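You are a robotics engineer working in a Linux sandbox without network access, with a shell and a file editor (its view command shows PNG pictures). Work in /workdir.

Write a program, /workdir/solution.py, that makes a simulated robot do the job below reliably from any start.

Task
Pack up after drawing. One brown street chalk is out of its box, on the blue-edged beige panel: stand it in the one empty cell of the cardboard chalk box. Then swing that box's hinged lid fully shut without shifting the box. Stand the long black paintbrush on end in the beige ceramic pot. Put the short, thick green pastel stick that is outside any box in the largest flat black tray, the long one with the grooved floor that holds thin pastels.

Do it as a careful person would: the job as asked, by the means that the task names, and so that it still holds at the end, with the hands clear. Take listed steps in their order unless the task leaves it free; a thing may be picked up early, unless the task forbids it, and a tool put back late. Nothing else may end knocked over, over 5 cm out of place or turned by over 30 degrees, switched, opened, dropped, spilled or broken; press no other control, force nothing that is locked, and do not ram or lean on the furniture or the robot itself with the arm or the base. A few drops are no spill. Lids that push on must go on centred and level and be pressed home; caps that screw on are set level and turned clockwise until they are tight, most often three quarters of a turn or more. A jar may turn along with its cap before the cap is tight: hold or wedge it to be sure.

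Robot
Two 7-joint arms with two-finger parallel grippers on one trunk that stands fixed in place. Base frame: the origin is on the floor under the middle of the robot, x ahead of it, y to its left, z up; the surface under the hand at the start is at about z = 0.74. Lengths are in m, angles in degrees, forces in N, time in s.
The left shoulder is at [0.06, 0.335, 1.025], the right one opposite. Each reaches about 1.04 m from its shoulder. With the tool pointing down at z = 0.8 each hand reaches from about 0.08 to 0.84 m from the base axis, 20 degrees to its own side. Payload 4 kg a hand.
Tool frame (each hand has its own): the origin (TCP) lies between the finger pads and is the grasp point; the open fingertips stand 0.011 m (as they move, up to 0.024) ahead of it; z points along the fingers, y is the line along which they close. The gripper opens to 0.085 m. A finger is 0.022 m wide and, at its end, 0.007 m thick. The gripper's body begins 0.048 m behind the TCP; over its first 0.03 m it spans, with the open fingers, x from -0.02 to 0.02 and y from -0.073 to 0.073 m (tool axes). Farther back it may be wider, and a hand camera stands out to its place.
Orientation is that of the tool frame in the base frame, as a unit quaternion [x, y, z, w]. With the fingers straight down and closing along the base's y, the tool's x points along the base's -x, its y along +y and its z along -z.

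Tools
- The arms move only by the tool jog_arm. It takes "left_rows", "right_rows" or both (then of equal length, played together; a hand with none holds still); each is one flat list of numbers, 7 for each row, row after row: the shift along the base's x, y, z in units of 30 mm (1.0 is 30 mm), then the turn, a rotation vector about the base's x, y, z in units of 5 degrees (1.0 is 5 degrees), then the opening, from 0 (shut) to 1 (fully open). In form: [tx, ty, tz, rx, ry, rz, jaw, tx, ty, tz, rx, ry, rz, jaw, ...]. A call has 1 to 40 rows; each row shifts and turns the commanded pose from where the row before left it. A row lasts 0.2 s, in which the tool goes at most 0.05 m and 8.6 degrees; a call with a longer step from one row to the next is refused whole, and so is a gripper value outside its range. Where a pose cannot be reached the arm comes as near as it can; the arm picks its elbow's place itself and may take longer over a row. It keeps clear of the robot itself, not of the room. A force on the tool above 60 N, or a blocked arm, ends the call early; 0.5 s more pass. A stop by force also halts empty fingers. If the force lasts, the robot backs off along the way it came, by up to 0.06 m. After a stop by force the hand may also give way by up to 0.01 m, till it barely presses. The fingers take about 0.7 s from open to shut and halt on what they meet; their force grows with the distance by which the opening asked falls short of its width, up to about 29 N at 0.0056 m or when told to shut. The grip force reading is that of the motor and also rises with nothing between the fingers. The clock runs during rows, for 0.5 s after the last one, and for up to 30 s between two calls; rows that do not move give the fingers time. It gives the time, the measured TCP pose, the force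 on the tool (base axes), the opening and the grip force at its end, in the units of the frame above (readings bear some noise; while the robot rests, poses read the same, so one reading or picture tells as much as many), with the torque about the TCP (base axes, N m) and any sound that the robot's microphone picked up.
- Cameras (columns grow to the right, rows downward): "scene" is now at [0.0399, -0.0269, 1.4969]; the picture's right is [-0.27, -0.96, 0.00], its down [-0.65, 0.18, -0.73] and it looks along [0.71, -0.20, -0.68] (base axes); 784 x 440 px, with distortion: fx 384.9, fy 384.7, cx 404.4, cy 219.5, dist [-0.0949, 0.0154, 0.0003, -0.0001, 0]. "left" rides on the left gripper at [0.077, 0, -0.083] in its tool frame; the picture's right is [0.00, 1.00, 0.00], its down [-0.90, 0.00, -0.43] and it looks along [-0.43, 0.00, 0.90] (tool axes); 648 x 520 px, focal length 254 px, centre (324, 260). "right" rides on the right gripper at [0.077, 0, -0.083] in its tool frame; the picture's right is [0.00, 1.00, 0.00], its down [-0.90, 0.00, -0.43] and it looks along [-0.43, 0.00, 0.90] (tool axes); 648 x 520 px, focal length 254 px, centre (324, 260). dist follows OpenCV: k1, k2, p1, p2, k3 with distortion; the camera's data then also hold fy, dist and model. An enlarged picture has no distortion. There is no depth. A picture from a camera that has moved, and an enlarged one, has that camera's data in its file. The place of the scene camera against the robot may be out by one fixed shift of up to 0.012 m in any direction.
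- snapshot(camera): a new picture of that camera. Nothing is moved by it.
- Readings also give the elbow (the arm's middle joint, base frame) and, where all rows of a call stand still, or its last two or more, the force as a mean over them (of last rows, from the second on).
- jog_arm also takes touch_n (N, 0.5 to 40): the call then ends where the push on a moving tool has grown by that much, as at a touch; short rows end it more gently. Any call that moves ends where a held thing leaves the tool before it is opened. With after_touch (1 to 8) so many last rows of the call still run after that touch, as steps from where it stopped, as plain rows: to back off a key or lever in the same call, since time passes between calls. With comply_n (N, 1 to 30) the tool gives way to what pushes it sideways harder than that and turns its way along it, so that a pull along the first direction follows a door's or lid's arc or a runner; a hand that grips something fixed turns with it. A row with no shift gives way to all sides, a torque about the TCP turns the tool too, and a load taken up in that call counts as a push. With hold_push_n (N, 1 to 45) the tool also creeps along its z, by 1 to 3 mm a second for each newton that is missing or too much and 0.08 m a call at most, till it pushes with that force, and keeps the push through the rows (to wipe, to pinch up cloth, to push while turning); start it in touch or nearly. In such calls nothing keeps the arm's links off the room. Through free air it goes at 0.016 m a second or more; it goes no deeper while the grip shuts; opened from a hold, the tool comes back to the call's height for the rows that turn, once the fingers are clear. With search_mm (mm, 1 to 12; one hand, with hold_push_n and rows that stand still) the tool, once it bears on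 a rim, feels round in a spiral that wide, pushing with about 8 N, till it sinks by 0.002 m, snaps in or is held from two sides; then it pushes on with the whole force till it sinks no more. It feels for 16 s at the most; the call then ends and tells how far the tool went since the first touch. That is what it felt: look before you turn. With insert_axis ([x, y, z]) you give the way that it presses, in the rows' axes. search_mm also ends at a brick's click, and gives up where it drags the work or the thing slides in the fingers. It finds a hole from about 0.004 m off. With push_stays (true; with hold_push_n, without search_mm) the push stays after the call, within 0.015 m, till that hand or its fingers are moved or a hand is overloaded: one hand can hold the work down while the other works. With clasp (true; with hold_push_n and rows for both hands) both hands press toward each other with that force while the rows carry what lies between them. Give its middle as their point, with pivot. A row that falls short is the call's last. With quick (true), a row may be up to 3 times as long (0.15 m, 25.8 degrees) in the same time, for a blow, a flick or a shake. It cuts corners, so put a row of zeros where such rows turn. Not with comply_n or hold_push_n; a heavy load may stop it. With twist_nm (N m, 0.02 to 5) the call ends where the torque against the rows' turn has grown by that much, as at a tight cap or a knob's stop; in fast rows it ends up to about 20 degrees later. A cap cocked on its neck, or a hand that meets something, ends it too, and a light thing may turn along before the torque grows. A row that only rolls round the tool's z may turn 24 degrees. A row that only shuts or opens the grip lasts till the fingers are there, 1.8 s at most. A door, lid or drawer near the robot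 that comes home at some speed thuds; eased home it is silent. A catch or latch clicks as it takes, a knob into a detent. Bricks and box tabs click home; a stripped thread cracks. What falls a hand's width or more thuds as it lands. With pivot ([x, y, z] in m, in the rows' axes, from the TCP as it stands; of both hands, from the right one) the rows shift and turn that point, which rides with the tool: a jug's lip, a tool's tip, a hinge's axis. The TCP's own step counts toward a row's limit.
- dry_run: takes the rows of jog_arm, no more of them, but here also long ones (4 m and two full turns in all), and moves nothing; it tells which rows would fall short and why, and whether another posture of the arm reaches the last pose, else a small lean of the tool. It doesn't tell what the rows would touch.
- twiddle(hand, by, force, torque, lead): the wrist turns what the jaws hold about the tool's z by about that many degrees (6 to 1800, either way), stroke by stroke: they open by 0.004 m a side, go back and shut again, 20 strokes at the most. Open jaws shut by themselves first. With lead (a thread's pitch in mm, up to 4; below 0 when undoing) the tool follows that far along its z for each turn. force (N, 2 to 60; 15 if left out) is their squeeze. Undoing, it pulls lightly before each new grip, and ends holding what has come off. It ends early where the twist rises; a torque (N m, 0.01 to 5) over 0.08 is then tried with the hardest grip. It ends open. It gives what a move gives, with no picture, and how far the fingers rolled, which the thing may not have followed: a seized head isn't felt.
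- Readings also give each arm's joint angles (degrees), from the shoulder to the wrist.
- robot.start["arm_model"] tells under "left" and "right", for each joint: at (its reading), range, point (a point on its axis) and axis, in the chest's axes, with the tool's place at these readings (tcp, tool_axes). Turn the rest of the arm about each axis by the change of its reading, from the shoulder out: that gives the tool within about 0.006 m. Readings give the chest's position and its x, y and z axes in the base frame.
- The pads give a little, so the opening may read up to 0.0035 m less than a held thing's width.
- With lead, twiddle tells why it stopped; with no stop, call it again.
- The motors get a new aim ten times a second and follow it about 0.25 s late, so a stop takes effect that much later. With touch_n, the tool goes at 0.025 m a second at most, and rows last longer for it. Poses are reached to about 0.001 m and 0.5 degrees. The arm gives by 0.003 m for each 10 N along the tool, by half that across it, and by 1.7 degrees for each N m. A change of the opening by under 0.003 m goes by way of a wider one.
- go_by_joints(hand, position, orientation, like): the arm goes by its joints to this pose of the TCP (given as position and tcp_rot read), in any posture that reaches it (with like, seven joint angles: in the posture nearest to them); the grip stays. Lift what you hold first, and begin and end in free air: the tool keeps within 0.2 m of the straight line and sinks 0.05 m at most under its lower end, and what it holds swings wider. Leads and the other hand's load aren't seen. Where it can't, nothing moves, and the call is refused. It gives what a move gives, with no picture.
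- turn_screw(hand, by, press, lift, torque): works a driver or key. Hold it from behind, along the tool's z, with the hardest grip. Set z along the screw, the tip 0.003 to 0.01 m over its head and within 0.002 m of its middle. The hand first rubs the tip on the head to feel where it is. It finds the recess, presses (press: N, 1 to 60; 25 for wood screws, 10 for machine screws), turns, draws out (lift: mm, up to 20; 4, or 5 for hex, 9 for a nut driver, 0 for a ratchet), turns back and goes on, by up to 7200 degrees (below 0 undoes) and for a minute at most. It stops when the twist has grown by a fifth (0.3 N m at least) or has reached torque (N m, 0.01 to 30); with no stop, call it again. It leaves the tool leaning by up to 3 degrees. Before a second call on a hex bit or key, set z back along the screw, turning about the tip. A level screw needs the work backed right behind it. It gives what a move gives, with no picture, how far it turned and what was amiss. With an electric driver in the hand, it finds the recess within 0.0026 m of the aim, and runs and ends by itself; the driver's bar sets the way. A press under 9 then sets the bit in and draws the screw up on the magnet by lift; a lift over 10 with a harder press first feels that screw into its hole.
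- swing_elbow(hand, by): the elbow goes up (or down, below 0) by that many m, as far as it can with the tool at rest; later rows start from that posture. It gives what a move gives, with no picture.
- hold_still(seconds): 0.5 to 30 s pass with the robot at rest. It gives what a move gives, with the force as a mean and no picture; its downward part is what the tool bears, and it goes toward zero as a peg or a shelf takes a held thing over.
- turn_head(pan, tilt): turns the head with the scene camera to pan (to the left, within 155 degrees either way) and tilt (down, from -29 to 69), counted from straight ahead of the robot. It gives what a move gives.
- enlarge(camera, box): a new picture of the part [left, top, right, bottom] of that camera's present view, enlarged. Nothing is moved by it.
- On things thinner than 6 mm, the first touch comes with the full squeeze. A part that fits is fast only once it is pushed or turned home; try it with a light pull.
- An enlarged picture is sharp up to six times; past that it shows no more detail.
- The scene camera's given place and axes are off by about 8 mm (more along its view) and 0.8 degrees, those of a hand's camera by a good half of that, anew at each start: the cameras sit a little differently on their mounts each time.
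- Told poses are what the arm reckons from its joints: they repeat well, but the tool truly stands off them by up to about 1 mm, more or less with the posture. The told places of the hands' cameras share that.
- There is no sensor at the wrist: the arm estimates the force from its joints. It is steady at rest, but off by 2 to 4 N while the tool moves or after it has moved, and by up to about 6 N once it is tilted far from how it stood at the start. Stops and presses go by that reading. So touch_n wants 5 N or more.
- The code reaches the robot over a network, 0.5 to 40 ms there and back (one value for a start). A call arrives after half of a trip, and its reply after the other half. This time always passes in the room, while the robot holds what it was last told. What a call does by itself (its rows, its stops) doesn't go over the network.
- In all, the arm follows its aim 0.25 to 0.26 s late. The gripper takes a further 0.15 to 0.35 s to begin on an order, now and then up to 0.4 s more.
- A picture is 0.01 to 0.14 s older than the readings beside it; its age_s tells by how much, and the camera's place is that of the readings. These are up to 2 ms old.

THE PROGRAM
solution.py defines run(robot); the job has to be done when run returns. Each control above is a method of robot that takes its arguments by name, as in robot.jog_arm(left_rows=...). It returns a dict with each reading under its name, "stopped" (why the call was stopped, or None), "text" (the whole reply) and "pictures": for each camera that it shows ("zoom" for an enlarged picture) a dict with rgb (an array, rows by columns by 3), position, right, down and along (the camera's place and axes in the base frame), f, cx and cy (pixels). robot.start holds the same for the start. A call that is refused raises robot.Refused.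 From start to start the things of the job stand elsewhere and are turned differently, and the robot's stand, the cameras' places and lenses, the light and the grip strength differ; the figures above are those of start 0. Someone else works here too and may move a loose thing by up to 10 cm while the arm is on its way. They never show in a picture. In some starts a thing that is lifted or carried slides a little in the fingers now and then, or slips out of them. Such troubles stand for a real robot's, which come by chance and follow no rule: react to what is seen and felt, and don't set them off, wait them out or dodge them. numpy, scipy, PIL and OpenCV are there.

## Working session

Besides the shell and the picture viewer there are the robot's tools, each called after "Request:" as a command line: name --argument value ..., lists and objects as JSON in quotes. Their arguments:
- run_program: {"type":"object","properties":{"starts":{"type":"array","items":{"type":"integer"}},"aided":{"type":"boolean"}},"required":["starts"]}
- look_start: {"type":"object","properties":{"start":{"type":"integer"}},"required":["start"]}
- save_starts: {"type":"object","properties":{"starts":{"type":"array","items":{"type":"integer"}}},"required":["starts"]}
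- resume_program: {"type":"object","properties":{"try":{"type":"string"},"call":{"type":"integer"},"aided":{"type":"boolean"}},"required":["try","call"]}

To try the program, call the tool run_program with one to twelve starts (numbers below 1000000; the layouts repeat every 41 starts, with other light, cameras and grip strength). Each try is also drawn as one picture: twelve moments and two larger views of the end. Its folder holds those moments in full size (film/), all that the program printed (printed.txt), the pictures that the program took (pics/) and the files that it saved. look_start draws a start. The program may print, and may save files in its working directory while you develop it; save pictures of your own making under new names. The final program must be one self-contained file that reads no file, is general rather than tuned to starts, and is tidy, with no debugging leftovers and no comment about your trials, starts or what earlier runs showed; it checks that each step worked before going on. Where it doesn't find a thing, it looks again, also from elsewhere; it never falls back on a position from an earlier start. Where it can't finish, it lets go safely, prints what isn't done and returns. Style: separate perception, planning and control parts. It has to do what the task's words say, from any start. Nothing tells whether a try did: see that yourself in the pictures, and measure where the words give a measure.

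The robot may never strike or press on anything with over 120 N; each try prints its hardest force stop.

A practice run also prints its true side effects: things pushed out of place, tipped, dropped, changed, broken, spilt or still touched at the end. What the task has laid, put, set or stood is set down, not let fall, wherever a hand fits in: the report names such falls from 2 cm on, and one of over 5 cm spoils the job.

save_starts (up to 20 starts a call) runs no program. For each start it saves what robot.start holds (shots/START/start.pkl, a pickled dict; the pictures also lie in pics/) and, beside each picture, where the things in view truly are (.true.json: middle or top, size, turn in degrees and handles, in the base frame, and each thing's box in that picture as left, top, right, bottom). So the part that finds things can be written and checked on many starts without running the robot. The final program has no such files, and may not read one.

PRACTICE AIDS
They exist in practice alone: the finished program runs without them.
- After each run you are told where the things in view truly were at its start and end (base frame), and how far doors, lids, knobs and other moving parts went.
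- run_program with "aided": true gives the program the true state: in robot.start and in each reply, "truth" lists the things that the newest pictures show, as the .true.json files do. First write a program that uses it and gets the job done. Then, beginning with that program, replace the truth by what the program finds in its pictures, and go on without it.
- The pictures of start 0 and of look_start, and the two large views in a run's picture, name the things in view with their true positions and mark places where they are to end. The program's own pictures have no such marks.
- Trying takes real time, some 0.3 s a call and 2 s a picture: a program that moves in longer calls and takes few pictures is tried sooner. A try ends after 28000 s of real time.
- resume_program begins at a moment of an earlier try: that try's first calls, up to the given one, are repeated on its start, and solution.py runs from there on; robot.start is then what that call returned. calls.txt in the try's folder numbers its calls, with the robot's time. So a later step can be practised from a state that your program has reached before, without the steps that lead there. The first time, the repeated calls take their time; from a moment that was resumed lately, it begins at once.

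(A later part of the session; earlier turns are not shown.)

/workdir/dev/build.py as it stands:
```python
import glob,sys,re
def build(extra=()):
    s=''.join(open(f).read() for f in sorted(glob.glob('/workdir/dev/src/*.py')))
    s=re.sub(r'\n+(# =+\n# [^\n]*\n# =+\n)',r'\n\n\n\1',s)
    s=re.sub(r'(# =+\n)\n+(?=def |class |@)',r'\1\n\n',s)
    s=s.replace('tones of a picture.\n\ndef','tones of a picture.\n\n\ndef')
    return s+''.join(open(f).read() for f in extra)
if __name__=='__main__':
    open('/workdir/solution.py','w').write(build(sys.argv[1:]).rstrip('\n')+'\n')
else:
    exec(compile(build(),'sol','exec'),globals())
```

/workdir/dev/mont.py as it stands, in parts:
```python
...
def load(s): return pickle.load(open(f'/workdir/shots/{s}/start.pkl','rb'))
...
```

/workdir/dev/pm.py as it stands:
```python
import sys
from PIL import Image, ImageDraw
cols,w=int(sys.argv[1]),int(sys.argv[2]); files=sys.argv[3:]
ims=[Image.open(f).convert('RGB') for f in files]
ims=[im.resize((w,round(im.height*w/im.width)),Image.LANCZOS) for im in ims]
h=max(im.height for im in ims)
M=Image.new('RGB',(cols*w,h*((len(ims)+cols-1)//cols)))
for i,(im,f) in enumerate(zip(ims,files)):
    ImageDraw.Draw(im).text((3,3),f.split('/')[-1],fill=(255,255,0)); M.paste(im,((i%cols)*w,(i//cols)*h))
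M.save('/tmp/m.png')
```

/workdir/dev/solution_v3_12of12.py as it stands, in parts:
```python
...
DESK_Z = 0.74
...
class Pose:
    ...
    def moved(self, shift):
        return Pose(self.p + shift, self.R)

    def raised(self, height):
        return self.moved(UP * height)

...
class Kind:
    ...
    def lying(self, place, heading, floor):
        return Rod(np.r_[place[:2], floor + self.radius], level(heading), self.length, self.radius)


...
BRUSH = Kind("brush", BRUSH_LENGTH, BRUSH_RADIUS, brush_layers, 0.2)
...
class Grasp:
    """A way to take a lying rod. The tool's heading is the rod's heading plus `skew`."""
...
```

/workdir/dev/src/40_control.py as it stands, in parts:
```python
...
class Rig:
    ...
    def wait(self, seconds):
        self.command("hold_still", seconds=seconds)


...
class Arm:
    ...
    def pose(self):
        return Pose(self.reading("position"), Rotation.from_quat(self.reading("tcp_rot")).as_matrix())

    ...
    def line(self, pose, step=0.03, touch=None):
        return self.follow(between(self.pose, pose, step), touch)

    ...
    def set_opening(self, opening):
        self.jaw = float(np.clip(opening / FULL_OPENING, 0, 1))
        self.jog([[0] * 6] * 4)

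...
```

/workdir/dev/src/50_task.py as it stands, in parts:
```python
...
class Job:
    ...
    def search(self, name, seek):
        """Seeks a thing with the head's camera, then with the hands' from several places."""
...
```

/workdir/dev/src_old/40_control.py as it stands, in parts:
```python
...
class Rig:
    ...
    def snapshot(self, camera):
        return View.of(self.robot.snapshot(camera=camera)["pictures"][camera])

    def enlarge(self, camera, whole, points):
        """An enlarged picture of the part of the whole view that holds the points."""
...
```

View /workdir/runs/051_start367/film.png

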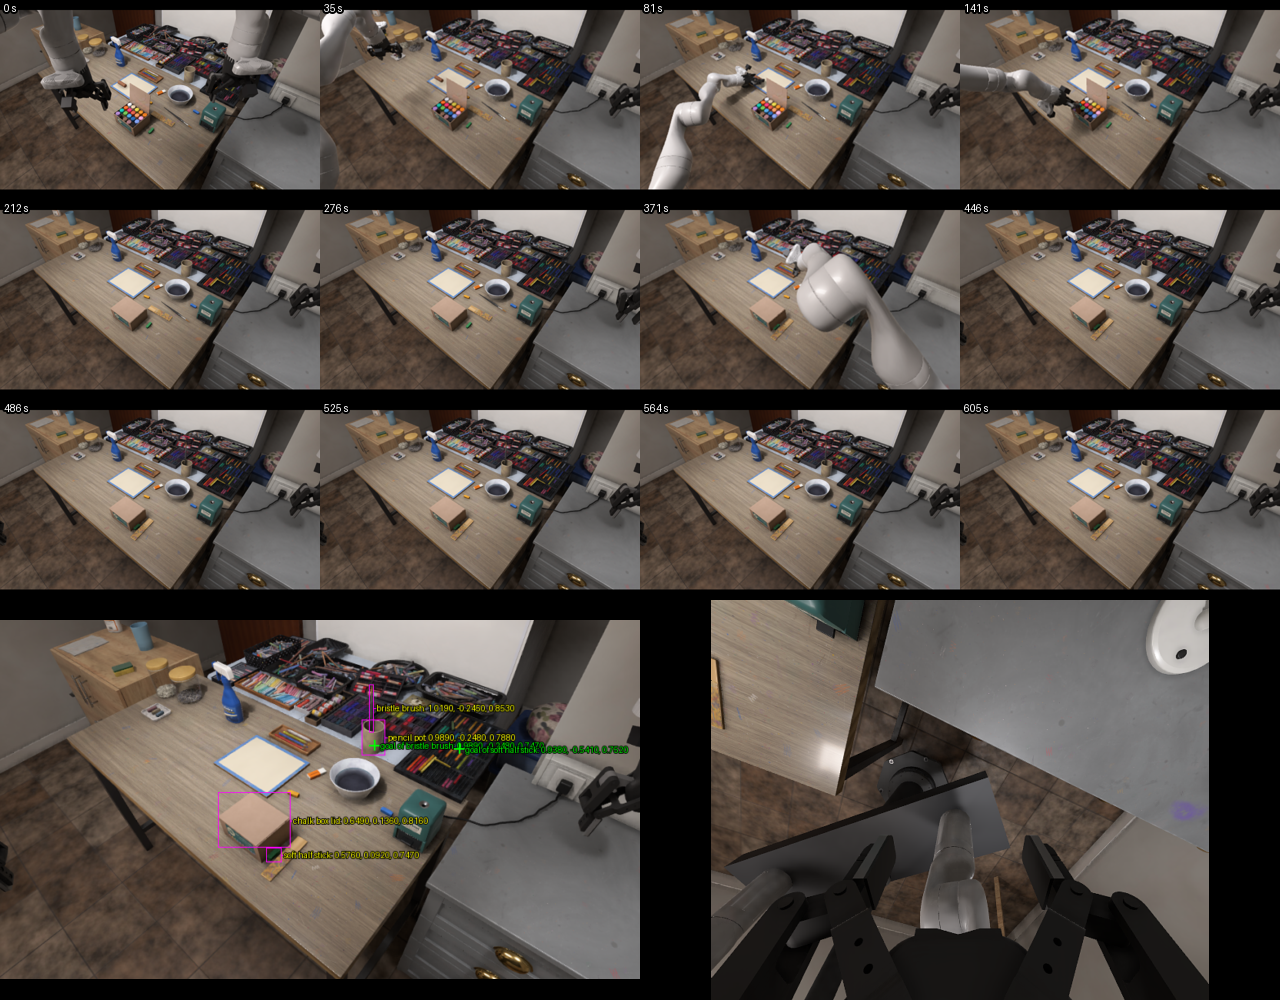

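```bash
cd /workdir/runs/051_start367; ls pics | grep png | tr '\n' ' '; echo; sed -n 84,215p calls.txt | awk '{printf "%s:%s:%s ", $1,$2,substr($4,1,5)}'
```

```text
000_left.png 000_right.png 000_scene.png 006_scene.png 007_scene.png 008_scene.png 009_zoom.png 010_scene.png 011_zoom.png 016_left.png 023_zoom.png 024_zoom.png 031_left.png 037_left.png 041_left.png 045_left.png 056_left.png 064_left.png 068_left.png 071_left.png 078_zoom.png 079_zoom.png 082_zoom.png 083_zoom.png 102_scene.png 103_zoom.png 116_scene.png 117_zoom.png 118_scene.png 119_zoom.png 120_scene.png 121_zoom.png 122_zoom.png 127_right.png 132_zoom.png 133_zoom.png 141_right.png 144_right.png 148_scene.png 149_zoom.png 150_scene.png 151_zoom.png 152_scene.png 153_zoom.png 154_zoom.png 160_zoom.png 161_zoom.png 167_right.png 170_right.png 174_right.png 184_right.png 191_right.png 194_right.png 197_right.png 204_zoom.png 205_zoom.png 208_zoom.png 209_zoom.png 218_scene.png 219_zoom.png 220_scene.png 225_left.png 229_left.png 236_right.png 238_zoom.png 239_scene.png 240_zoom.png 241_zoom.png 242_zoom.png 243_zoom.png 244_zoom.png 246_scene.png 247_zoom.png 248_scene.png 252_left.png 256_left.png 262_right.png 264_zoom.png 265_scene.png 266_zoom.png 267_zoom.png 268_zoom.png 269_zoom.png 270_zoom.png 272_scene.png 273_zoom.png 274_scene.png 278_left.png 282_left.png 287_right.png 290_zoom.png 291_scene.png 292_zoom.png 293_zoom.png 294_zoom.png 295_zoom.png 296_zoom.png 298_scene.png 299_zoom.png 300_scene.png 304_left.png 308_left.png 313_right.png 315_zoom.png 316_scene.png 317_zoom.png 318_zoom.png 319_zoom.png 320_zoom.png 321_zoom.png 323_scene.png 324_zoom.png 325_scene.png 329_left.png 333_left.png 338_right.png 340_zoom.png 342_zoom.png 343_scene.png 344_zoom.png 345_zoom.png 346_zoom.png 347_zoom.png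 348_zoom.png 349_zoom.png 351_scene.png 352_zoom.png 
84:178.6:go_by 85:179.6:jog_a 86:183.6:jog_a 87:191.8:jog_a 88:198.4:jog_a 89:201.1:jog_a 90:203.0:jog_a 91:212.1:go_by 92:212.2:snaps 93:213.2:enlar 94:213.3:snaps 95:213.7:enlar 96:213.9:snaps 97:218.2:enlar 98:219.5:enlar 99:224.4:go_by 100:226.5:jog_a 101:227.5:hold_ 102:227.6:snaps 103:233.0:jog_a 104:235.6:go_by 105:237.0:jog_a 106:238.0:hold_ 107:238.1:enlar 108:238.2:enlar 109:242.4:jog_a 110:244.7:jog_a 111:253.2:go_by 112:255.0:jog_a 113:256.0:hold_ 114:256.1:snaps 115:258.4:jog_a 116:259.5:hold_ 117:259.5:snaps 118:264.6:jog_a 119:274.8:go_by 120:274.8:snaps 121:275.9:enlar 122:276.0:snaps 123:276.3:enlar 124:276.5:snaps 125:280.8:enlar 126:281.9:enlar 127:285.6:jog_a 128:289.1:go_by 129:290.4:jog_a 130:291.4:hold_ 131:291.5:enlar 132:291.6:enlar 133:295.0:jog_a 134:297.1:jog_a 135:300.3:go_by 136:302.1:jog_a 137:303.1:hold_ 138:303.1:snaps 139:305.6:jog_a 140:306.6:hold_ 141:306.6:snaps 142:312.4:jog_a 143:313.4:hold_ 144:313.4:snaps 145:316.7:jog_a 146:318.1:jog_a 147:321.4:jog_a 148:322.9:jog_a 149:325.0:jog_a 150:326.5:jog_a 151:327.9:jog_a 152:328.9:hold_ 153:328.9:snaps 154:334.1:jog_a 155:335.8:jog_a 156:347.5:go_by 157:349.5:jog_a 158:350.6:hold_ 159:350.6:snaps 160:353.0:jog_a 161:354.0:hold_ 162:354.1:snaps 163:357.3:jog_a 164:358.3:hold_ 165:358.4:snaps 166:361.3:jog_a 167:362.4:jog_a 168:371.5:jog_a 169:375.8:jog_a 170:376.8:hold_ 171:376.9:enlar 172:377.2:enlar 173:378.2:jog_a 174:379.2:hold_ 175:379.3:enlar 176:379.5:enlar 177:380.4:jog_a 178:385.2:jog_a 179:388.1:jog_a 180:390.2:jog_a 181:391.9:jog_a 182:393.6:jog_a 183:402.5:go_by 184:402.6:snaps 185:403.5:enlar 186:403.6:snaps 187:407.9:jog_a 188:411.2:go_by 189:412.0:jog_a 190:413.1:hold_ 191:413.1:snaps 192:419.1:go_by 193:419.9:jog_a 194:420.9:hold_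 195:420.9:snaps 196:426.2:go_by 197:428.6:jog_a 198:431.8:go_by 199:432.5:jog_a 200:433.6:hold_ 201:433.6:snaps 202:436.2:hold_ 203:436.2:enlar 204:436.4:snaps 205:436.9:enlar 206:437.0:enlar 207:437.1:enlar 208:437.2:enlar 209:437.3:enlar 210:446.2:go_by 211:446.2:snaps 212:447.3:enlar 213:447.5:snaps 214:453.3:go_by 215:454.8:jog_a 
```

```bash
cd /workdir/runs/051_start367/pics; python3 /workdir/dev/pm.py 3 500 154_zoom.png 167_right.png 170_right.png 174_right.png 184_right.png 191_right.png 194_right.png 197_right.png 204_zoom.png; for n in 167 170 174 184 191 194 197; do python3 -c "
import json;d=json.load(open('${n}_right.json'));print($n,d['position'],d['along'],d['right'])"; done
```

```text
167 [0.7308, -0.1113, 0.9666] [-0.3219, -0.2782, -0.905] [0.6567, -0.7542, -0.0018]
170 [0.7286, -0.1127, 0.8807] [-0.3332, -0.2699, -0.9035] [0.6377, -0.7703, -0.005]
174 [0.7294, -0.1128, 0.845] [-0.3362, -0.2735, -0.9012] [0.6326, -0.7745, -0.0008]
184 [0.4906, -0.0275, 0.8862] [-0.073, -0.4239, -0.9027] [0.9841, -0.1774, 0.0037]
191 [0.4676, -0.1585, 0.9373] [0.1286, 0.6984, -0.7041] [-0.9833, 0.1822, 0.0011]
194 [0.469, -0.1535, 0.852] [0.1189, 0.7039, -0.7003] [-0.9852, 0.1711, 0.0048]
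197 [0.4689, -0.1524, 0.8163] [0.1226, 0.7071, -0.6964] [-0.9853, 0.1706, -0.0003]
```

View /tmp/m.png

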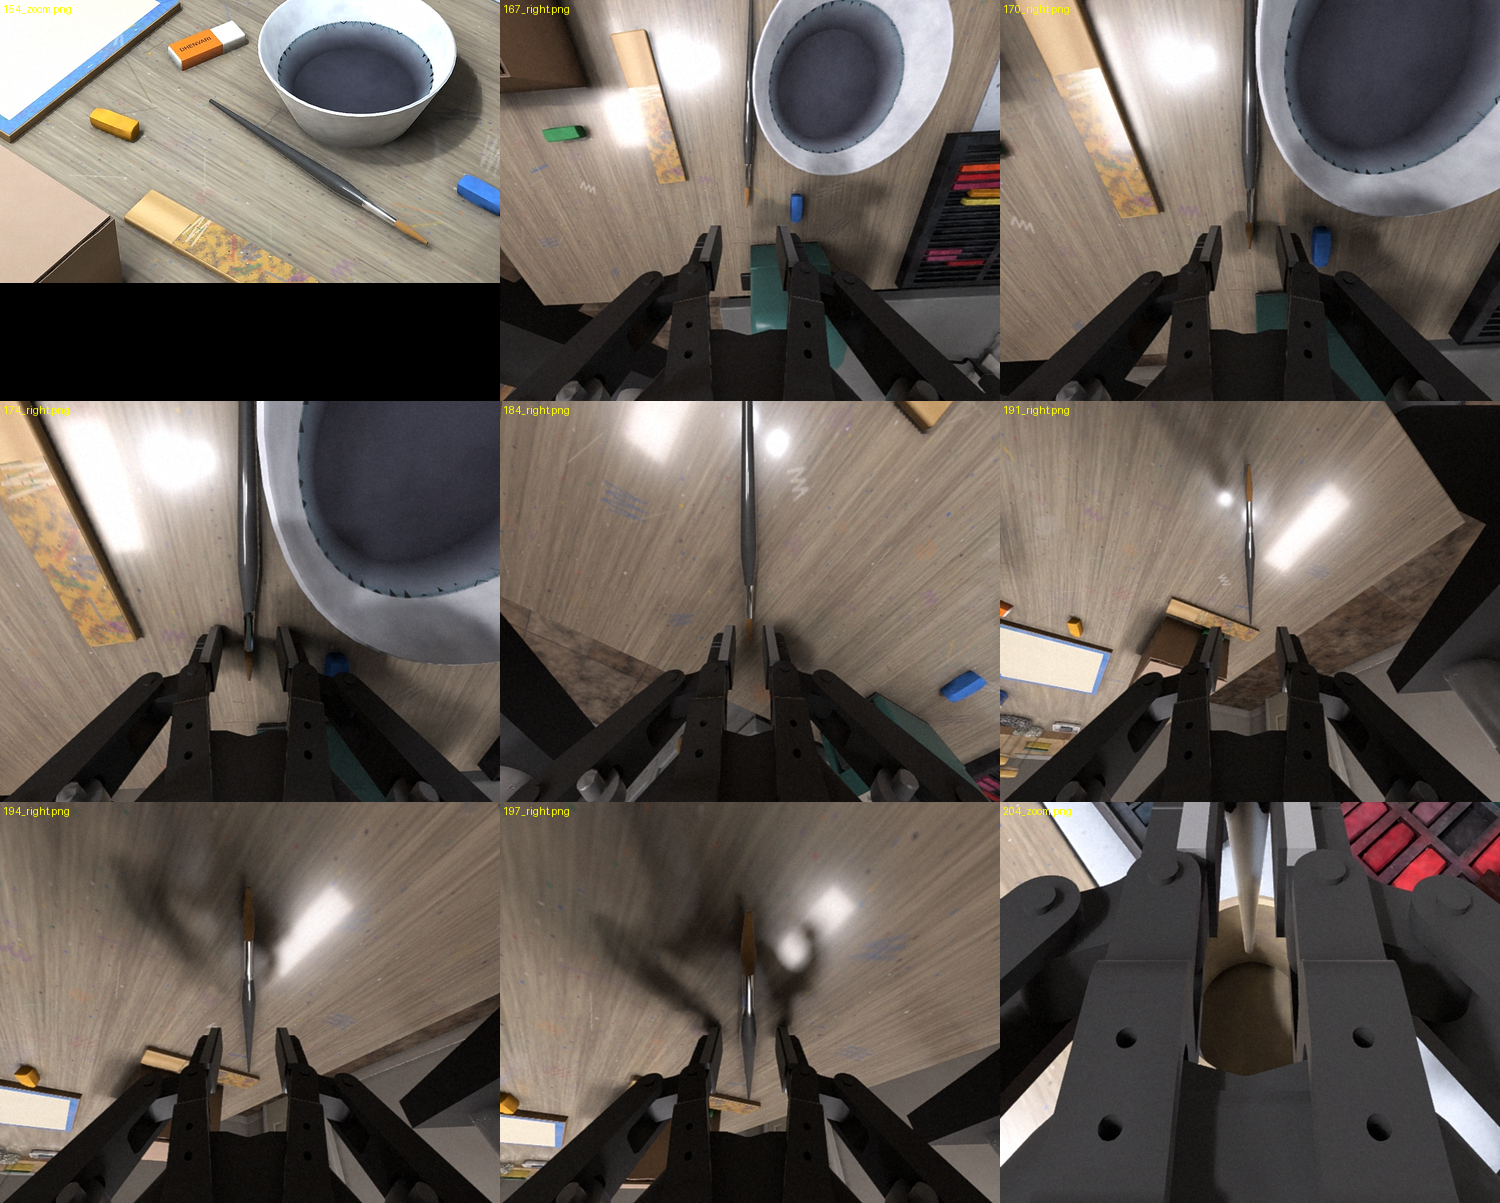

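```bash
cd /workdir/dev; cat > res_look.py <<'E'

def run(robot):
    s=robot.start
    print({k:s[k] for k in('t','right_position','right_tcp_rot','right_width','right_grip_force','right_ft_torque')})
    for c in('right','scene'):
        r=robot.snapshot(camera=c)
        print([{k:t.get(k) for k in('name','centre','yaw','tilt')} for t in r.get('truth',[]) if t['name'] in('bristle brush','sanding paddle')])
    robot.enlarge(camera='scene',box=[300,150,560,296])
E
python3 build.py res_look.py
```

```text
(no output)
```

Request:
resume_program --try "051_start367" --call 146 --aided true

```text
start 367: the program ran to its end; ended at 317 s after 3 calls; force stops 0; side effects: brush is still touched; picture: runs/052_start367/film.png
truly, at the start (base frame, m): street chalk middle [0.969, 0.212, 0.761], turned -135.0 degrees; empty cell of the chalk box top [0.641, 0.178, 0.743], turned -135.0 degrees; chalk box lid middle [0.7, 0.078, 0.875], turned to 101.0 degrees (shut 0.0, open 112.0); bristle brush middle [0.659, -0.12, 0.746], turned -142.0 degrees; pencil pot middle [0.989, -0.248, 0.788], turned 4.0 degrees; soft half stick middle [0.581, 0.029, 0.747], turned 138.0 degrees; slotted pastel tray top [0.938, -0.541, 0.752], turned -135.0 degrees; electric pencil sharpener middle [0.601, -0.297, 0.801], turned -135.0 degrees; street chalk middle [0.579, 0.116, 0.778], turned -149.0 degrees; street chalk middle [0.6, 0.137, 0.778], turned -149.0 degrees; street chalk middle [0.621, 0.157, 0.778], turned -149.0 degrees; street chalk middle [0.599, 0.096, 0.778], turned -149.0 degrees; street chalk middle [0.62, 0.117, 0.778], turned -149.0 degrees; street chalk middle [0.641, 0.137, 0.778], turned -149.0 degrees; street chalk middle [0.619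, 0.076, 0.778], turned -149.0 degrees; street chalk middle [0.64, 0.097, 0.779], turned -149.0 degrees
truly, at the end (base frame, m): street chalk middle [0.639, 0.178, 0.778], turned -69.0 degrees; empty cell of the chalk box top [0.641, 0.179, 0.743], turned -135.0 degrees; chalk box lid middle [0.649, 0.13, 0.816], turned to -0.0 degrees (shut 0.0, open 112.0); bristle brush middle [0.719, -0.103, 0.767], turned -141.0 degrees; pencil pot middle [0.989, -0.248, 0.788], turned 4.0 degrees; soft half stick middle [0.581, 0.029, 0.747], turned 138.0 degrees; slotted pastel tray top [0.938, -0.541, 0.752], turned -135.0 degrees; soft half stick middle [0.686, -0.233, 0.747], turned -135.0 degrees; sanding paddle middle [0.659, -0.037, 0.743], turned -132.0 degrees; water bowl middle [0.799, -0.155, 0.771], turned -135.0 degrees; electric pencil sharpener middle [0.601, -0.297, 0.801], turned -135.0 degrees; shavings tray middle [0.592, -0.288, 0.765], turned -135.0 degrees; street chalk middle [0.639, 0.057, 0.778], turned -173.0 degrees; street chalk middle [0.659, 0.077, 0.778], turned -173.0 degrees; soft half stick middle [0.791, 0.033, 0.747], turned -125.0 degrees; street chalk middle [0.619, 0.077, 0.778], turned -173.0 degrees
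truly, parts that move: chalk box lid turns from 0 (shut) to 112 (open) degrees: 101 at the start, -0 to 101.1 on the way, -0 at the end; fixative spray trigger turns from 0 (shut) to 20 (open) degrees: -0 at the start, -0 to -0 on the way, -0 at the end
{'t': 316.6, 'right_position': [0.6622, -0.1509, 0.7987], 'right_tcp_rot': [0.942, 0.335, 0.0, 0.002], 'right_width': 0.0067, 'right_grip_force': 31.2, 'right_ft_torque': [0.14, -0.17, 0.08]}
[{'name': 'bristle brush', 'centre': [0.719, -0.103, 0.767], 'yaw': -141.0, 'tilt': 9}, {'name': 'sanding paddle', 'centre': [0.659, -0.037, 0.743], 'yaw': -132.0, 'tilt': 0}]
[{'name': 'bristle brush', 'centre': [0.719, -0.103, 0.767], 'yaw': -141.0, 'tilt': 9}, {'name': 'sanding paddle', 'centre': [0.659, -0.037, 0.743], 'yaw': -132.0, 'tilt': 0}]
```

Request:
resume_program --try "051_start367" --call 147 --aided true

```text
start 367: the program ran to its end; ended at 320 s after 3 calls; force stops 0; side effects: brush is still touched; picture: runs/053_start367/film.png
truly, at the start (base frame, m): street chalk middle [0.969, 0.212, 0.761], turned -135.0 degrees; empty cell of the chalk box top [0.641, 0.178, 0.743], turned -135.0 degrees; chalk box lid middle [0.7, 0.078, 0.875], turned to 101.0 degrees (shut 0.0, open 112.0); bristle brush middle [0.659, -0.12, 0.746], turned -142.0 degrees; pencil pot middle [0.989, -0.248, 0.788], turned 4.0 degrees; soft half stick middle [0.581, 0.029, 0.747], turned 138.0 degrees; slotted pastel tray top [0.938, -0.541, 0.752], turned -135.0 degrees; electric pencil sharpener middle [0.601, -0.297, 0.801], turned -135.0 degrees; street chalk middle [0.579, 0.116, 0.778], turned -149.0 degrees; street chalk middle [0.6, 0.137, 0.778], turned -149.0 degrees; street chalk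 middle [0.621, 0.157, 0.778], turned -149.0 degrees; street chalk middle [0.599, 0.096, 0.778], turned -149.0 degrees; street chalk middle [0.62, 0.117, 0.778], turned -149.0 degrees; street chalk middle [0.641, 0.137, 0.778], turned -149.0 degrees; street chalk middle [0.619, 0.076, 0.778], turned -149.0 degrees; street chalk middle [0.64, 0.097, 0.779], turned -149.0 degrees
truly, at the end (base frame, m): empty cell of the chalk box top [0.627, 0.194, 0.743], turned -157.0 degrees; chalk box lid middle [0.615, 0.146, 0.816], turned to -0.0 degrees (shut 0.0, open 112.0); bristle brush middle [0.489, -0.029, 0.763], turned -100.0 degrees; pencil pot middle [0.989, -0.248, 0.788], turned 4.0 degrees; soft half stick middle [0.581, 0.029, 0.747], turned 138.0 degrees; sanding paddle middle [0.659, -0.037, 0.743], turned -132.0 degrees; street chalk middle [0.578, 0.082, 0.778], turned 170.0 degrees; shavings tray middle [0.592, -0.288, 0.765], turned -135.0 degrees; electric pencil sharpener middle [0.601, -0.297, 0.801], turned -135.0 degrees; soft half stick middle [0.686, -0.233, 0.747], turned -135.0 degrees; chalk box middle [0.616, 0.144, 0.777], turned -157.0 degrees; water bowl middle [0.799, -0.155, 0.771], turned -135.0 degrees; soft half stick middle [0.791, 0.033, 0.747], turned -125.0 degrees; eraser middle [0.873, -0.046, 0.746], turned -65.0 degrees
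truly, parts that move: chalk box lid turns from 0 (shut) to 112 (open) degrees: 101 at the start, -0 to 101 on the way, -0 at the end
{'t': 319.9, 'right_position': [0.4773, -0.1041, 0.7936], 'right_tcp_rot': [0.767, 0.642, -0.002, -0.001], 'right_width': 0.0067, 'right_grip_force': 31.2, 'right_ft_torque': [0.1, -0.03, 0.04]}
[{'name': 'bristle brush', 'centre': [0.489, -0.03, 0.763], 'yaw': -100.0, 'tilt': 8}, {'name': 'sanding paddle', 'centre': [0.659, -0.037, 0.743], 'yaw': -132.0, 'tilt': 0}]
[{'name': 'bristle brush', 'centre': [0.489, -0.029, 0.763], 'yaw': -100.0, 'tilt': 8}, {'name': 'sanding paddle', 'centre': [0.659, -0.037, 0.743], 'yaw': -132.0, 'tilt': 0}]
```

```bash
cd /workdir/dev; cat > res_droop.py <<'E'

def run(robot):
    robot.hold_still(seconds=0.5)
    rs=[robot.snapshot(camera=c) for c in('scene','left','right')]
    robot.start['pictures']={k:v for r in rs for k,v in r['pictures'].items()}
    job=Job(robot); arm=job.rig.arms[1]
    def truth():
        for c in('right','scene'):
            for t in robot.snapshot(camera=c).get('truth',[]):
                if t['name']=='bristle brush': return t
    for dip,station in [(70,s) for s in(0.025,0.045,0.052,0.06,0.0,-0.015,-0.03,-0.045,-0.06)]+[(50,0.045),(50,-0.015),(50,-0.03)]:
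        t=truth(); rod=BRUSH.lying(np.array(t['centre']),t['yaw'],DESK_Z)
        g=Grasp(180,dip,False,station); pose=g.pose(rod)
        arm.set_opening(0.045); arm.line(arm.pose.raised(0.02)); arm.line(pose.raised(0.03)); arm.line(pose,0.005,8)
        arm.set_opening(0); w=arm.width; low=arm.pose
        arm.line(low.raised(0.035),0.012); t1=truth()
        arm.line(low.raised(0.08),0.03); arm.line(low.raised(0.08).moved(np.array([0,-0.05,0])),0.03); arm.line(low.raised(0.08),0.03); t2=truth()
        print(dip,station,'w',w,'f',job.rig.readings['right_grip_force'],'tilt',t1['tilt'],t2['tilt'],t2['centre'])
        arm.line(low.raised(0.002),0.01,8); arm.set_opening(0.03); arm.line(arm.pose.raised(0.03))
E
python3 build.py res_droop.py
```

```text
(no output)
```

Request:
resume_program --try "050_start328" --call 0 --aided true

```text
refused: call: 1 to 246 in that try
```

Request:
resume_program --try "051_start367" --call 159 --aided true

```text
start 367: the program ran to its end; ended at 562 s after 184 calls; force stops 0; side effects: none; picture: runs/054_start367/film.png
truly, at the start (base frame, m): street chalk middle [0.969, 0.212, 0.761], turned -135.0 degrees; empty cell of the chalk box top [0.641, 0.178, 0.743], turned -135.0 degrees; chalk box lid middle [0.7, 0.078, 0.875], turned to 101.0 degrees (shut 0.0, open 112.0); bristle brush middle [0.659, -0.12, 0.746], turned -142.0 degrees; pencil pot middle [0.989, -0.248, 0.788], turned 4.0 degrees; soft half stick middle [0.581, 0.029, 0.747], turned 138.0 degrees; slotted pastel tray top [0.938, -0.541, 0.752], turned -135.0 degrees; electric pencil sharpener middle [0.601, -0.297, 0.801], turned -135.0 degrees; street chalk middle [0.579, 0.116, 0.778], turned -149.0 degrees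; street chalk middle [0.6, 0.137, 0.778], turned -149.0 degrees; street chalk middle [0.621, 0.157, 0.778], turned -149.0 degrees; street chalk middle [0.599, 0.096, 0.778], turned -149.0 degrees; street chalk middle [0.62, 0.117, 0.778], turned -149.0 degrees; street chalk middle [0.641, 0.137, 0.778], turned -149.0 degrees; street chalk middle [0.619, 0.076, 0.778], turned -149.0 degrees; street chalk middle [0.64, 0.097, 0.779], turned -149.0 degrees
truly, at the end (base frame, m): empty cell of the chalk box top [0.627, 0.195, 0.743], turned -158.0 degrees; chalk box lid middle [0.615, 0.146, 0.816], turned to -0.0 degrees (shut 0.0, open 112.0); bristle brush middle [0.479, -0.03, 0.746], turned -103.0 degrees; pencil pot middle [0.989, -0.248, 0.788], turned 4.0 degrees; soft half stick middle [0.581, 0.029, 0.747], turned 138.0 degrees; slotted pastel tray top [0.938, -0.541, 0.752], turned -135.0 degrees; sanding paddle middle [0.659, -0.037, 0.743], turned -132.0 degrees; chalk box middle [0.615, 0.144, 0.777], turned -158.0 degrees; soft half stick middle [0.686, -0.233, 0.747], turned -135.0 degrees; shavings tray middle [0.592, -0.288, 0.765], turned -135.0 degrees; electric pencil sharpener middle [0.601, -0.297, 0.801], turned -135.0 degrees; soft half stick middle [0.791, 0.033, 0.747], turned -125.0 degrees; water bowl middle [0.799, -0.155, 0.771], turned -135.0 degrees; eraser middle [0.873, -0.046, 0.746], turned -65.0 degrees
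truly, parts that move: chalk box lid turns from 0 (shut) to 112 (open) degrees: 101 at the start, -0 to 101 on the way, -0 at the end
70 0.025 w 0.0123 f 31.9 tilt 1 1 [0.49, -0.029, 0.826]
70 0.045 w 0.0095 f 32.0 tilt 0 1 [0.489, -0.03, 0.826]
70 0.052 w 0.0087 f 31.6 tilt 1 1 [0.486, -0.029, 0.826]
70 0.06 w 0.0076 f 32.2 tilt 0 1 [0.486, -0.027, 0.827]
70 0.0 w 0.0112 f 31.4 tilt 0 0 [0.487, -0.03, 0.826]
70 -0.015 w 0.0104 f 31.5 tilt 1 4 [0.485, -0.029, 0.825]
70 -0.03 w 0.0092 f 31.4 tilt 1 1 [0.483, -0.029, 0.826]
70 -0.045 w 0.0081 f 32.0 tilt 0 0 [0.484, -0.029, 0.826]
70 -0.06 w 0.0073 f 32.1 tilt 0 0 [0.482, -0.029, 0.827]
50 0.045 w 0.0092 f 31.4 tilt 0 1 [0.481, -0.029, 0.826]
50 -0.015 w 0.0101 f 31.5 tilt 1 1 [0.48, -0.031, 0.826]
50 -0.03 w 0.0087 f 31.5 tilt 1 1 [0.478, -0.03, 0.825]
```

```bash
cd /workdir/dev; sed -i 's/for dip,station in .*/for dip,station in [(90,0.075),(90,0.06),(70,0.075),(90,0.075),(50,0.075),(90,0.045),(90,0.09),(70,0.09),(70,0.1),(90,-0.06),(90,-0.075),(70,-0.075),(70,-0.09),(90,-0.1),(50,0.06),(50,-0.06)]:/' res_droop.py; python3 build.py res_droop.py
```

```text
(no output)
```

Request:
resume_program --try "051_start367" --call 159 --aided true

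```text
start 367: the program crashed; ended at 457 s after 92 calls; force stops 0; side effects: none; picture: runs/055_start367/film.png
truly, at the start (base frame, m): street chalk middle [0.969, 0.212, 0.761], turned -135.0 degrees; empty cell of the chalk box top [0.641, 0.178, 0.743], turned -135.0 degrees; chalk box lid middle [0.7, 0.078, 0.875], turned to 101.0 degrees (shut 0.0, open 112.0); bristle brush middle [0.659, -0.12, 0.746], turned -142.0 degrees; pencil pot middle [0.989, -0.248, 0.788], turned 4.0 degrees; soft half stick middle [0.581, 0.029, 0.747], turned 138.0 degrees; slotted pastel tray top [0.938, -0.541, 0.752], turned -135.0 degrees; electric pencil sharpener middle [0.601, -0.297, 0.801], turned -135.0 degrees; street chalk middle [0.579, 0.116, 0.778], turned -149.0 degrees; street chalk middle [0.6, 0.137, 0.778], turned -149.0 degrees; street chalk middle [0.621, 0.157, 0.778], turned -149.0 degrees; street chalk middle [0.599, 0.096, 0.778], turned -149.0 degrees; street chalk middle [0.62, 0.117, 0.778], turned -149.0 degrees; street chalk middle [0.641, 0.137, 0.778], turned -149.0 degrees; street chalk middle [0.619, 0.076, 0.778], turned -149.0 degrees; street chalk middle [0.64, 0.097, 0.779], turned -149.0 degrees
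truly, at the end (base frame, m): empty cell of the chalk box top [0.627, 0.195, 0.743], turned -158.0 degrees; chalk box lid middle [0.615, 0.146, 0.816], turned to -0.0 degrees (shut 0.0, open 112.0); bristle brush middle [0.493, -0.024, 0.746], turned -105.0 degrees; pencil pot middle [0.989, -0.248, 0.788], turned 4.0 degrees; soft half stick middle [0.581, 0.029, 0.747], turned 138.0 degrees; sanding paddle middle [0.659, -0.037, 0.743], turned -132.0 degrees; shavings tray middle [0.592, -0.288, 0.765], turned -135.0 degrees; chalk box middle [0.615, 0.144, 0.777], turned -158.0 degrees; electric pencil sharpener middle [0.601, -0.297, 0.801], turned -135.0 degrees; soft half stick middle [0.791, 0.033, 0.747], turned -125.0 degrees; eraser middle [0.873, -0.046, 0.746], turned -65.0 degrees
truly, parts that move: chalk box lid turns from 0 (shut) to 112 (open) degrees: 101 at the start, -0 to 101 on the way, -0 at the end
90 0.075 w 0.0067 f 31.2 tilt 0 2 [0.49, -0.028, 0.823]
90 0.06 w 0.0076 f 32.1 tilt 0 0 [0.49, -0.028, 0.826]
70 0.075 w 0.0067 f 31.3 tilt 0 2 [0.491, -0.028, 0.824]
90 0.075 w 0.0067 f 31.0 tilt 0 0 [0.489, -0.028, 0.827]
50 0.075 w 0.0064 f 31.1 tilt 2 2 [0.488, -0.027, 0.826]
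90 0.045 w 0.0101 f 31.7 tilt 1 30 [0.487, -0.032, 0.797]
Traceback (most recent call last):
  File "solution.py", line 2387, in run
    arm.line(low.raised(0.002),0.01,8); arm.set_opening(0.03); arm.line(arm.pose.raised(0.03))
    ~~~~~~~~^^^^^^^^^^^^^^^^^^^^^^^^^^
  File "solution.py", line 1733, in line
    return self.follow(between(self.pose, pose, step), touch)
           ~~~~~~~~~~~^^^^^^^^^^^^^^^^^^^^^^^^^^^^^^^^^^^^^^^
  File "solution.py", line 1729, in follow
    raise Failed(stopped or f"the {self.side} hand fell short by {distance:.3f} m and {angle:.0f} degrees")
<run_path>.Failed: stopped in row 8 (right hand): the held thing left the tool; the commanded pose is now the measured one
```

```bash
cd /workdir/runs; python3 - <<'E'
import glob,re,collections
rows=[];rel=[]
for f in sorted(glob.glob('0[2-4]*/log.txt')):
    g=None;brush=False;first=True
    for l in open(f):
        if 'seek_pot' in l: brush=True
        if 'seek_tray_spot' in l: brush=False
        m=re.search(r'plan_transfer -> Grasp\((-?\d+),([\d.]+),(\w+),(-?[\d.]+)\)',l)
        if m: g=(int(m[1]),float(m[2]),m[3],float(m[4])); first=True
        m=re.search(r'pitch(-?[\d.]+)',l)
        if m and g and first: rows.append((round(float(m[1])-(90-g[1]),1),g,f[:13])); first=False
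        if brush and 'set_down' in l: rel.append((g,f[:13],'FAILED' in l))
import numpy as np
d=np.array([r[0] for r in rows]); print(len(d),np.percentile(d,[0,5,25,50,75,95,100]))
print(sorted(rows,key=lambda r:-abs(r[0]))[:8]); print(collections.Counter((r[1][1],r[1][3]) for r in rows))
print(len(rel)); print(collections.Counter((r[0][1],r[0][3],r[2]) for r in rel))
E
cat /workdir/dev/nudgetest.py
```

```text
73 [ 0.8   0.9   1.3   1.6   2.    9.54 12.7 ]
[(12.7, (180, 76.0, 'False', 0.017), '027_start25/l'), (11.8, (180, 76.0, 'False', 0.017), '042_start222/'), (10.0, (180, 70.0, 'False', 0.025), '029_start62/l'), (9.9, (180, 70.0, 'False', 0.017), '027_start0/lo'), (9.3, (180, 76.0, 'False', 0.017), '044_start230/'), (7.4, (180, 76.0, 'False', 0.017), '039_start208/'), (4.1, (180, 70.0, 'False', 0.025), '044_start232/'), (3.6, (180, 76.0, 'False', 0.025), '044_start231/')]
Counter({(70.0, 0.025): 33, (76.0, 0.017): 29, (76.0, 0.025): 7, (70.0, 0.017): 3, (60.0, 0.035): 1})
25
Counter({(80.0, 0.0, False): 4, (80.0, 0.06, False): 2, (70.0, 0.0, False): 2, (80.0, 0.045, False): 2, (70.0, -0.045, False): 2, (90.0, 0.075, False): 2, (76.0, 0.025, False): 1, (70.0, -0.075, False): 1, (70.0, 0.075, False): 1, (70.0, 0.075, True): 1, (80.0, 0.015, False): 1, (80.0, -0.015, False): 1, (80.0, -0.03, False): 1, (80.0, 0.075, False): 1, (90.0, -0.045, False): 1, (70.0, 0.025, False): 1, (90.0, 0.045, False): 1})
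import sys; sys.path.insert(0,'/workdir/dev')
from plantest import *
LOW=[([.686,-.233],-135,.019,.007,.014),([.791,.033],-135,.019,.007,.014),([.659,-.037],-132,.075,.017,.007),([.835,-.040],-60,.031,.012,.011)]
def rect(P,c,yaw,hx,hy):
    l=(P-np.r_[c[:2],0])@turn(UP*yaw); return np.hypot(np.maximum(abs(l[:,0])-hx,0),np.maximum(abs(l[:,1])-hy,0))
def blocked(pose,opening,sh):
    half=opening/2; lead=fingertip_lead(2*half); f=block((-.011,.011),(half,half+.007),(lead-.02,lead),.003); P=pose.apply(np.vstack([f,f*[1,-1,1]]))
    return any(((rect(P,np.array(c)+sh[:2],y,a,b)==0)&(P[:,2]<DESK_Z+h-(.003 if opening else .007))).any() for c,y,a,b,h in LOW)
def gap(sc,r,sh):
    P=r.at(np.linspace(-.5,.5,45)*r.length); g={}
    g['bowl']=np.linalg.norm((P-sc.bowl)[:,:2],axis=1).min()-0.053
    g['pot']=np.linalg.norm((P-sc.pot)[:,:2],axis=1).min()-0.0365
    g['box']=rect(P,sc.box.pose.p,-135,.075,.058).min(); g['sharp']=rect(P,sc.sharpener,-135,.06,.046).min()
    for i,(c,y,a,b,h) in enumerate(LOW): g[f'low{i}']=rect(P,np.array(c)+sh[:2],y,a,b).min()
    if min(g.values())<r.radius+.002: return None
    k=min(g,key=g.get); return k,g[k]-r.radius
def story(arm,other,sc,rod,grasps,goals,pl,sh):
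    out=''; sc.snags=()
    for _ in range(12):
        rt=Router(arm,Relief(sc.box,sc.columns())); t=plan_transfer(rt,sc,rod,grasps,goals,pl); what='direct'
        if t is None:
            rests=desk_rests(sc,rt,rod,min(grasps,key=lambda g:g.cost))
            relay=partial(plan_relay,rests=rests)
            for sl,plan,c in itertools.product((False,True),(plan_rake,relay) if len(sc.snags)>1 else (relay,plan_rake),(arm,other)):
                t=plan(Router(c,rt.relief,sl),sc,rod)
                if t: break
            if t is None: return out+'NONE'
            what=('relay' if plan is relay else 'RAKE')+('' if c is arm else '-other')+('-slack' if sl else '')
        if isinstance(t,Rake):
            pose,op=t.low,0; st=(fingertips(pose,0).mean(0)-rod.centre)@rod.axis
            out+=f"{what}(sk{wrapped(heading_of(pose.R[:,2])-heading_of(-t.stroke)):.0f},d{angle_between(pose.R[:,2],UP)-90:.0f},s{st:.3f},to{heading_of(t.stroke):.0f}/{np.linalg.norm(t.stroke)*1000:.0f})"
        else:
            g=t.grasp; pose,op=g.pose(rod),g.opening(rod); out+=f"{what}({g.skew},{g.dip},{int(g.camera_up)},{g.station:.3f})"
        if blocked(pose,op,sh): out+='x '; sc.snags+=(fingertips(pose,op),)*2
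        elif isinstance(t,Rake):
            if any(blocked(pose.moved(t.stroke*k),0,sh) for k in(.3,.6,1)): out+='SWEEP'
            rod=replace(rod,centre=rod.centre+t.stroke-0.004*unit(t.stroke)); sc.snags=(); out+=' ' if gap(sc,rod,sh) else 'PUSHES '
        else: return out
    return out+'STUCK'
if __name__=='__main__':
  what=sys.argv[1]; seed=int(sys.argv[2]); N=int(sys.argv[3]); tight=float(sys.argv[4]); rng=np.random.default_rng(seed); tot=0; n=0
  while n<N:
    s=int(rng.integers(41)) if n or seed else 37; L,R,sc,rods,st=world(s); r=rods[what]; sh=sc.bowl-[0.799,-0.156,0.8]; sc.box.lid_angle=0
    for _ in range(5):
        q=replace(r,centre=r.centre+rng.uniform(0.04,0.1)*level(rng.uniform(0,360)),axis=level(heading_of(r.axis)+rng.uniform(-15,15)))
        if not seed and n<2: q=BRUSH.lying(*(([.735,-.128],-123),([.7145,-.1496],-120.6))[n],DESK_Z)
        g=gap(sc,q,sh)
        if g is None: continue
        tot+=1
        if g[1]>tight: continue
        n+=1; ah=heading_of(sc.pot-R.shoulder); t0=time.time()
        if what=='brush': o=story(R,L,sc,q,brush_grasps(),lambda g,r:brush_over_pot(sc.pot,g.held(r),ah),0.11,sh)
        else:
            sc.brush_top=sc.pot+0.05*level(ah); o=story(R,L,sc,q,fetching_grasps(q),partial(lay_down_poses,targets=tray_rests(sc.tray_spot)),0,sh)
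        print(s,(q.centre-sh)[:2].round(3),round(heading_of(q.axis)),g[0],round(g[1]*1000),o,f'{time.time()-t0:.0f}s',flush=True)
  print('of',tot)
```

```bash
cd /workdir/dev; cat > res_steps.py <<'E'

def run(robot):
    robot.hold_still(seconds=0.5)
    rs=[robot.snapshot(camera=c) for c in('scene','left','right')]
    robot.start['pictures']={k:v for r in rs for k,v in r['pictures'].items()}
    job=Job(robot); arm=job.rig.arms[1]; arm.jaw=0.0
    def truth(tag):
        for c in('right','scene'):
            for t in robot.snapshot(camera=c).get('truth',[]):
                if t['name']=='bristle brush':
                    print(tag,arm.pose.p,t['centre'],t['yaw'],t['tilt'],'tipz',round(t['centre'][2]-0.11*np.sin(np.radians(t['tilt'])),4),arm.width,job.rig.readings['right_grip_force']); return
    truth('start'); job.rig.wait(2); truth('wait')
    for k in range(6):
        arm.line(arm.pose.raised(0.03)); truth('up')
    job.rig.wait(3); truth('wait')
E
python3 build.py res_steps.py
```

```text
(no output)
```

Request:
resume_program --try "051_start367" --call 146 --aided true

```text
start 367: the program ran to its end; ended at 330 s after 21 calls; force stops 0; side effects: brush is still touched; picture: runs/056_start367/film.png
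truly, at the start (base frame, m): street chalk middle [0.969, 0.212, 0.761], turned -135.0 degrees; empty cell of the chalk box top [0.641, 0.178, 0.743], turned -135.0 degrees; chalk box lid middle [0.7, 0.078, 0.875], turned to 101.0 degrees (shut 0.0, open 112.0); bristle brush middle [0.659, -0.12, 0.746], turned -142.0 degrees; pencil pot middle [0.989, -0.248, 0.788], turned 4.0 degrees; soft half stick middle [0.581, 0.029, 0.747], turned 138.0 degrees; slotted pastel tray top [0.938, -0.541, 0.752], turned -135.0 degrees; electric pencil sharpener middle [0.601, -0.297, 0.801], turned -135.0 degrees; street chalk middle [0.579, 0.116, 0.778], turned -149.0 degrees; street chalk middle [0.6, 0.137, 0.778], turned -149.0 degrees; street chalk middle [0.621, 0.157, 0.778], turned -149.0 degrees; street chalk middle [0.599, 0.096, 0.778], turned -149.0 degrees; street chalk middle [0.62, 0.117, 0.778], turned -149.0 degrees; street chalk middle [0.641, 0.137, 0.778], turned -149.0 degrees; street chalk middle [0.619, 0.076, 0.778], turned -149.0 degrees; street chalk middle [0.64, 0.097, 0.779], turned -149.0 degrees
truly, at the end (base frame, m): chalk box lid middle [0.649, 0.13, 0.816], turned to -0.0 degrees (shut 0.0, open 112.0); bristle brush middle [0.718, -0.104, 0.942], turned -141.0 degrees; pencil pot middle [0.989, -0.248, 0.788], turned 4.0 degrees; soft half stick middle [0.581, 0.029, 0.747], turned 138.0 degrees; slotted pastel tray top [0.938, -0.541, 0.752], turned -135.0 degrees; electric pencil sharpener middle [0.601, -0.297, 0.801], turned -135.0 degrees; soft half stick middle [0.686, -0.233, 0.747], turned -135.0 degrees; water bowl middle [0.799, -0.155, 0.771], turned -135.0 degrees; sanding paddle middle [0.659, -0.037, 0.743], turned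 -132.0 degrees; shavings tray middle [0.592, -0.288, 0.765], turned -135.0 degrees; street chalk middle [0.639, 0.057, 0.778], turned -173.0 degrees; soft half stick middle [0.791, 0.033, 0.747], turned -125.0 degrees; eraser middle [0.873, -0.046, 0.746], turned -65.0 degrees; chalk box middle [0.65, 0.128, 0.777], turned -135.0 degrees; hard pastel middle [0.866, -0.387, 0.751], turned -45.0 degrees; hard pastel middle [0.875, -0.379, 0.751], turned -45.0 degrees
truly, parts that move: chalk box lid turns from 0 (shut) to 112 (open) degrees: 101 at the start, -0 to 101 on the way, -0 at the end
start [ 0.6622 -0.1509  0.7987] [0.72, -0.103, 0.767] -141.0 9 tipz 0.7498 0.0067 31.2
wait [ 0.662  -0.1509  0.7988] [0.72, -0.103, 0.767] -141.0 9 tipz 0.7498 0.0067 31.3
up [ 0.6623 -0.1505  0.8286] [0.72, -0.103, 0.797] -141.0 9 tipz 0.7798 0.0067 31.1
up [ 0.6619 -0.151   0.8592] [0.72, -0.103, 0.827] -141.0 9 tipz 0.8098 0.0067 30.8
up [ 0.6623 -0.1507  0.889 ] [0.72, -0.103, 0.857] -141.0 9 tipz 0.8398 0.0067 31.6
up [ 0.6621 -0.151   0.9188] [0.72, -0.103, 0.887] -141.0 9 tipz 0.8698 0.0067 31.2
up [ 0.6622 -0.1509  0.9492] [0.719, -0.103, 0.914] -141.0 12 tipz 0.8911 0.0067 30.8
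up [ 0.6618 -0.1507  0.9793] [0.718, -0.104, 0.942] -141.0 14 tipz 0.9154 0.0067 30.8
wait [ 0.662  -0.1507  0.9788] [0.718, -0.104, 0.942] -141.0 14 tipz 0.9154 0.0067 31.6
```

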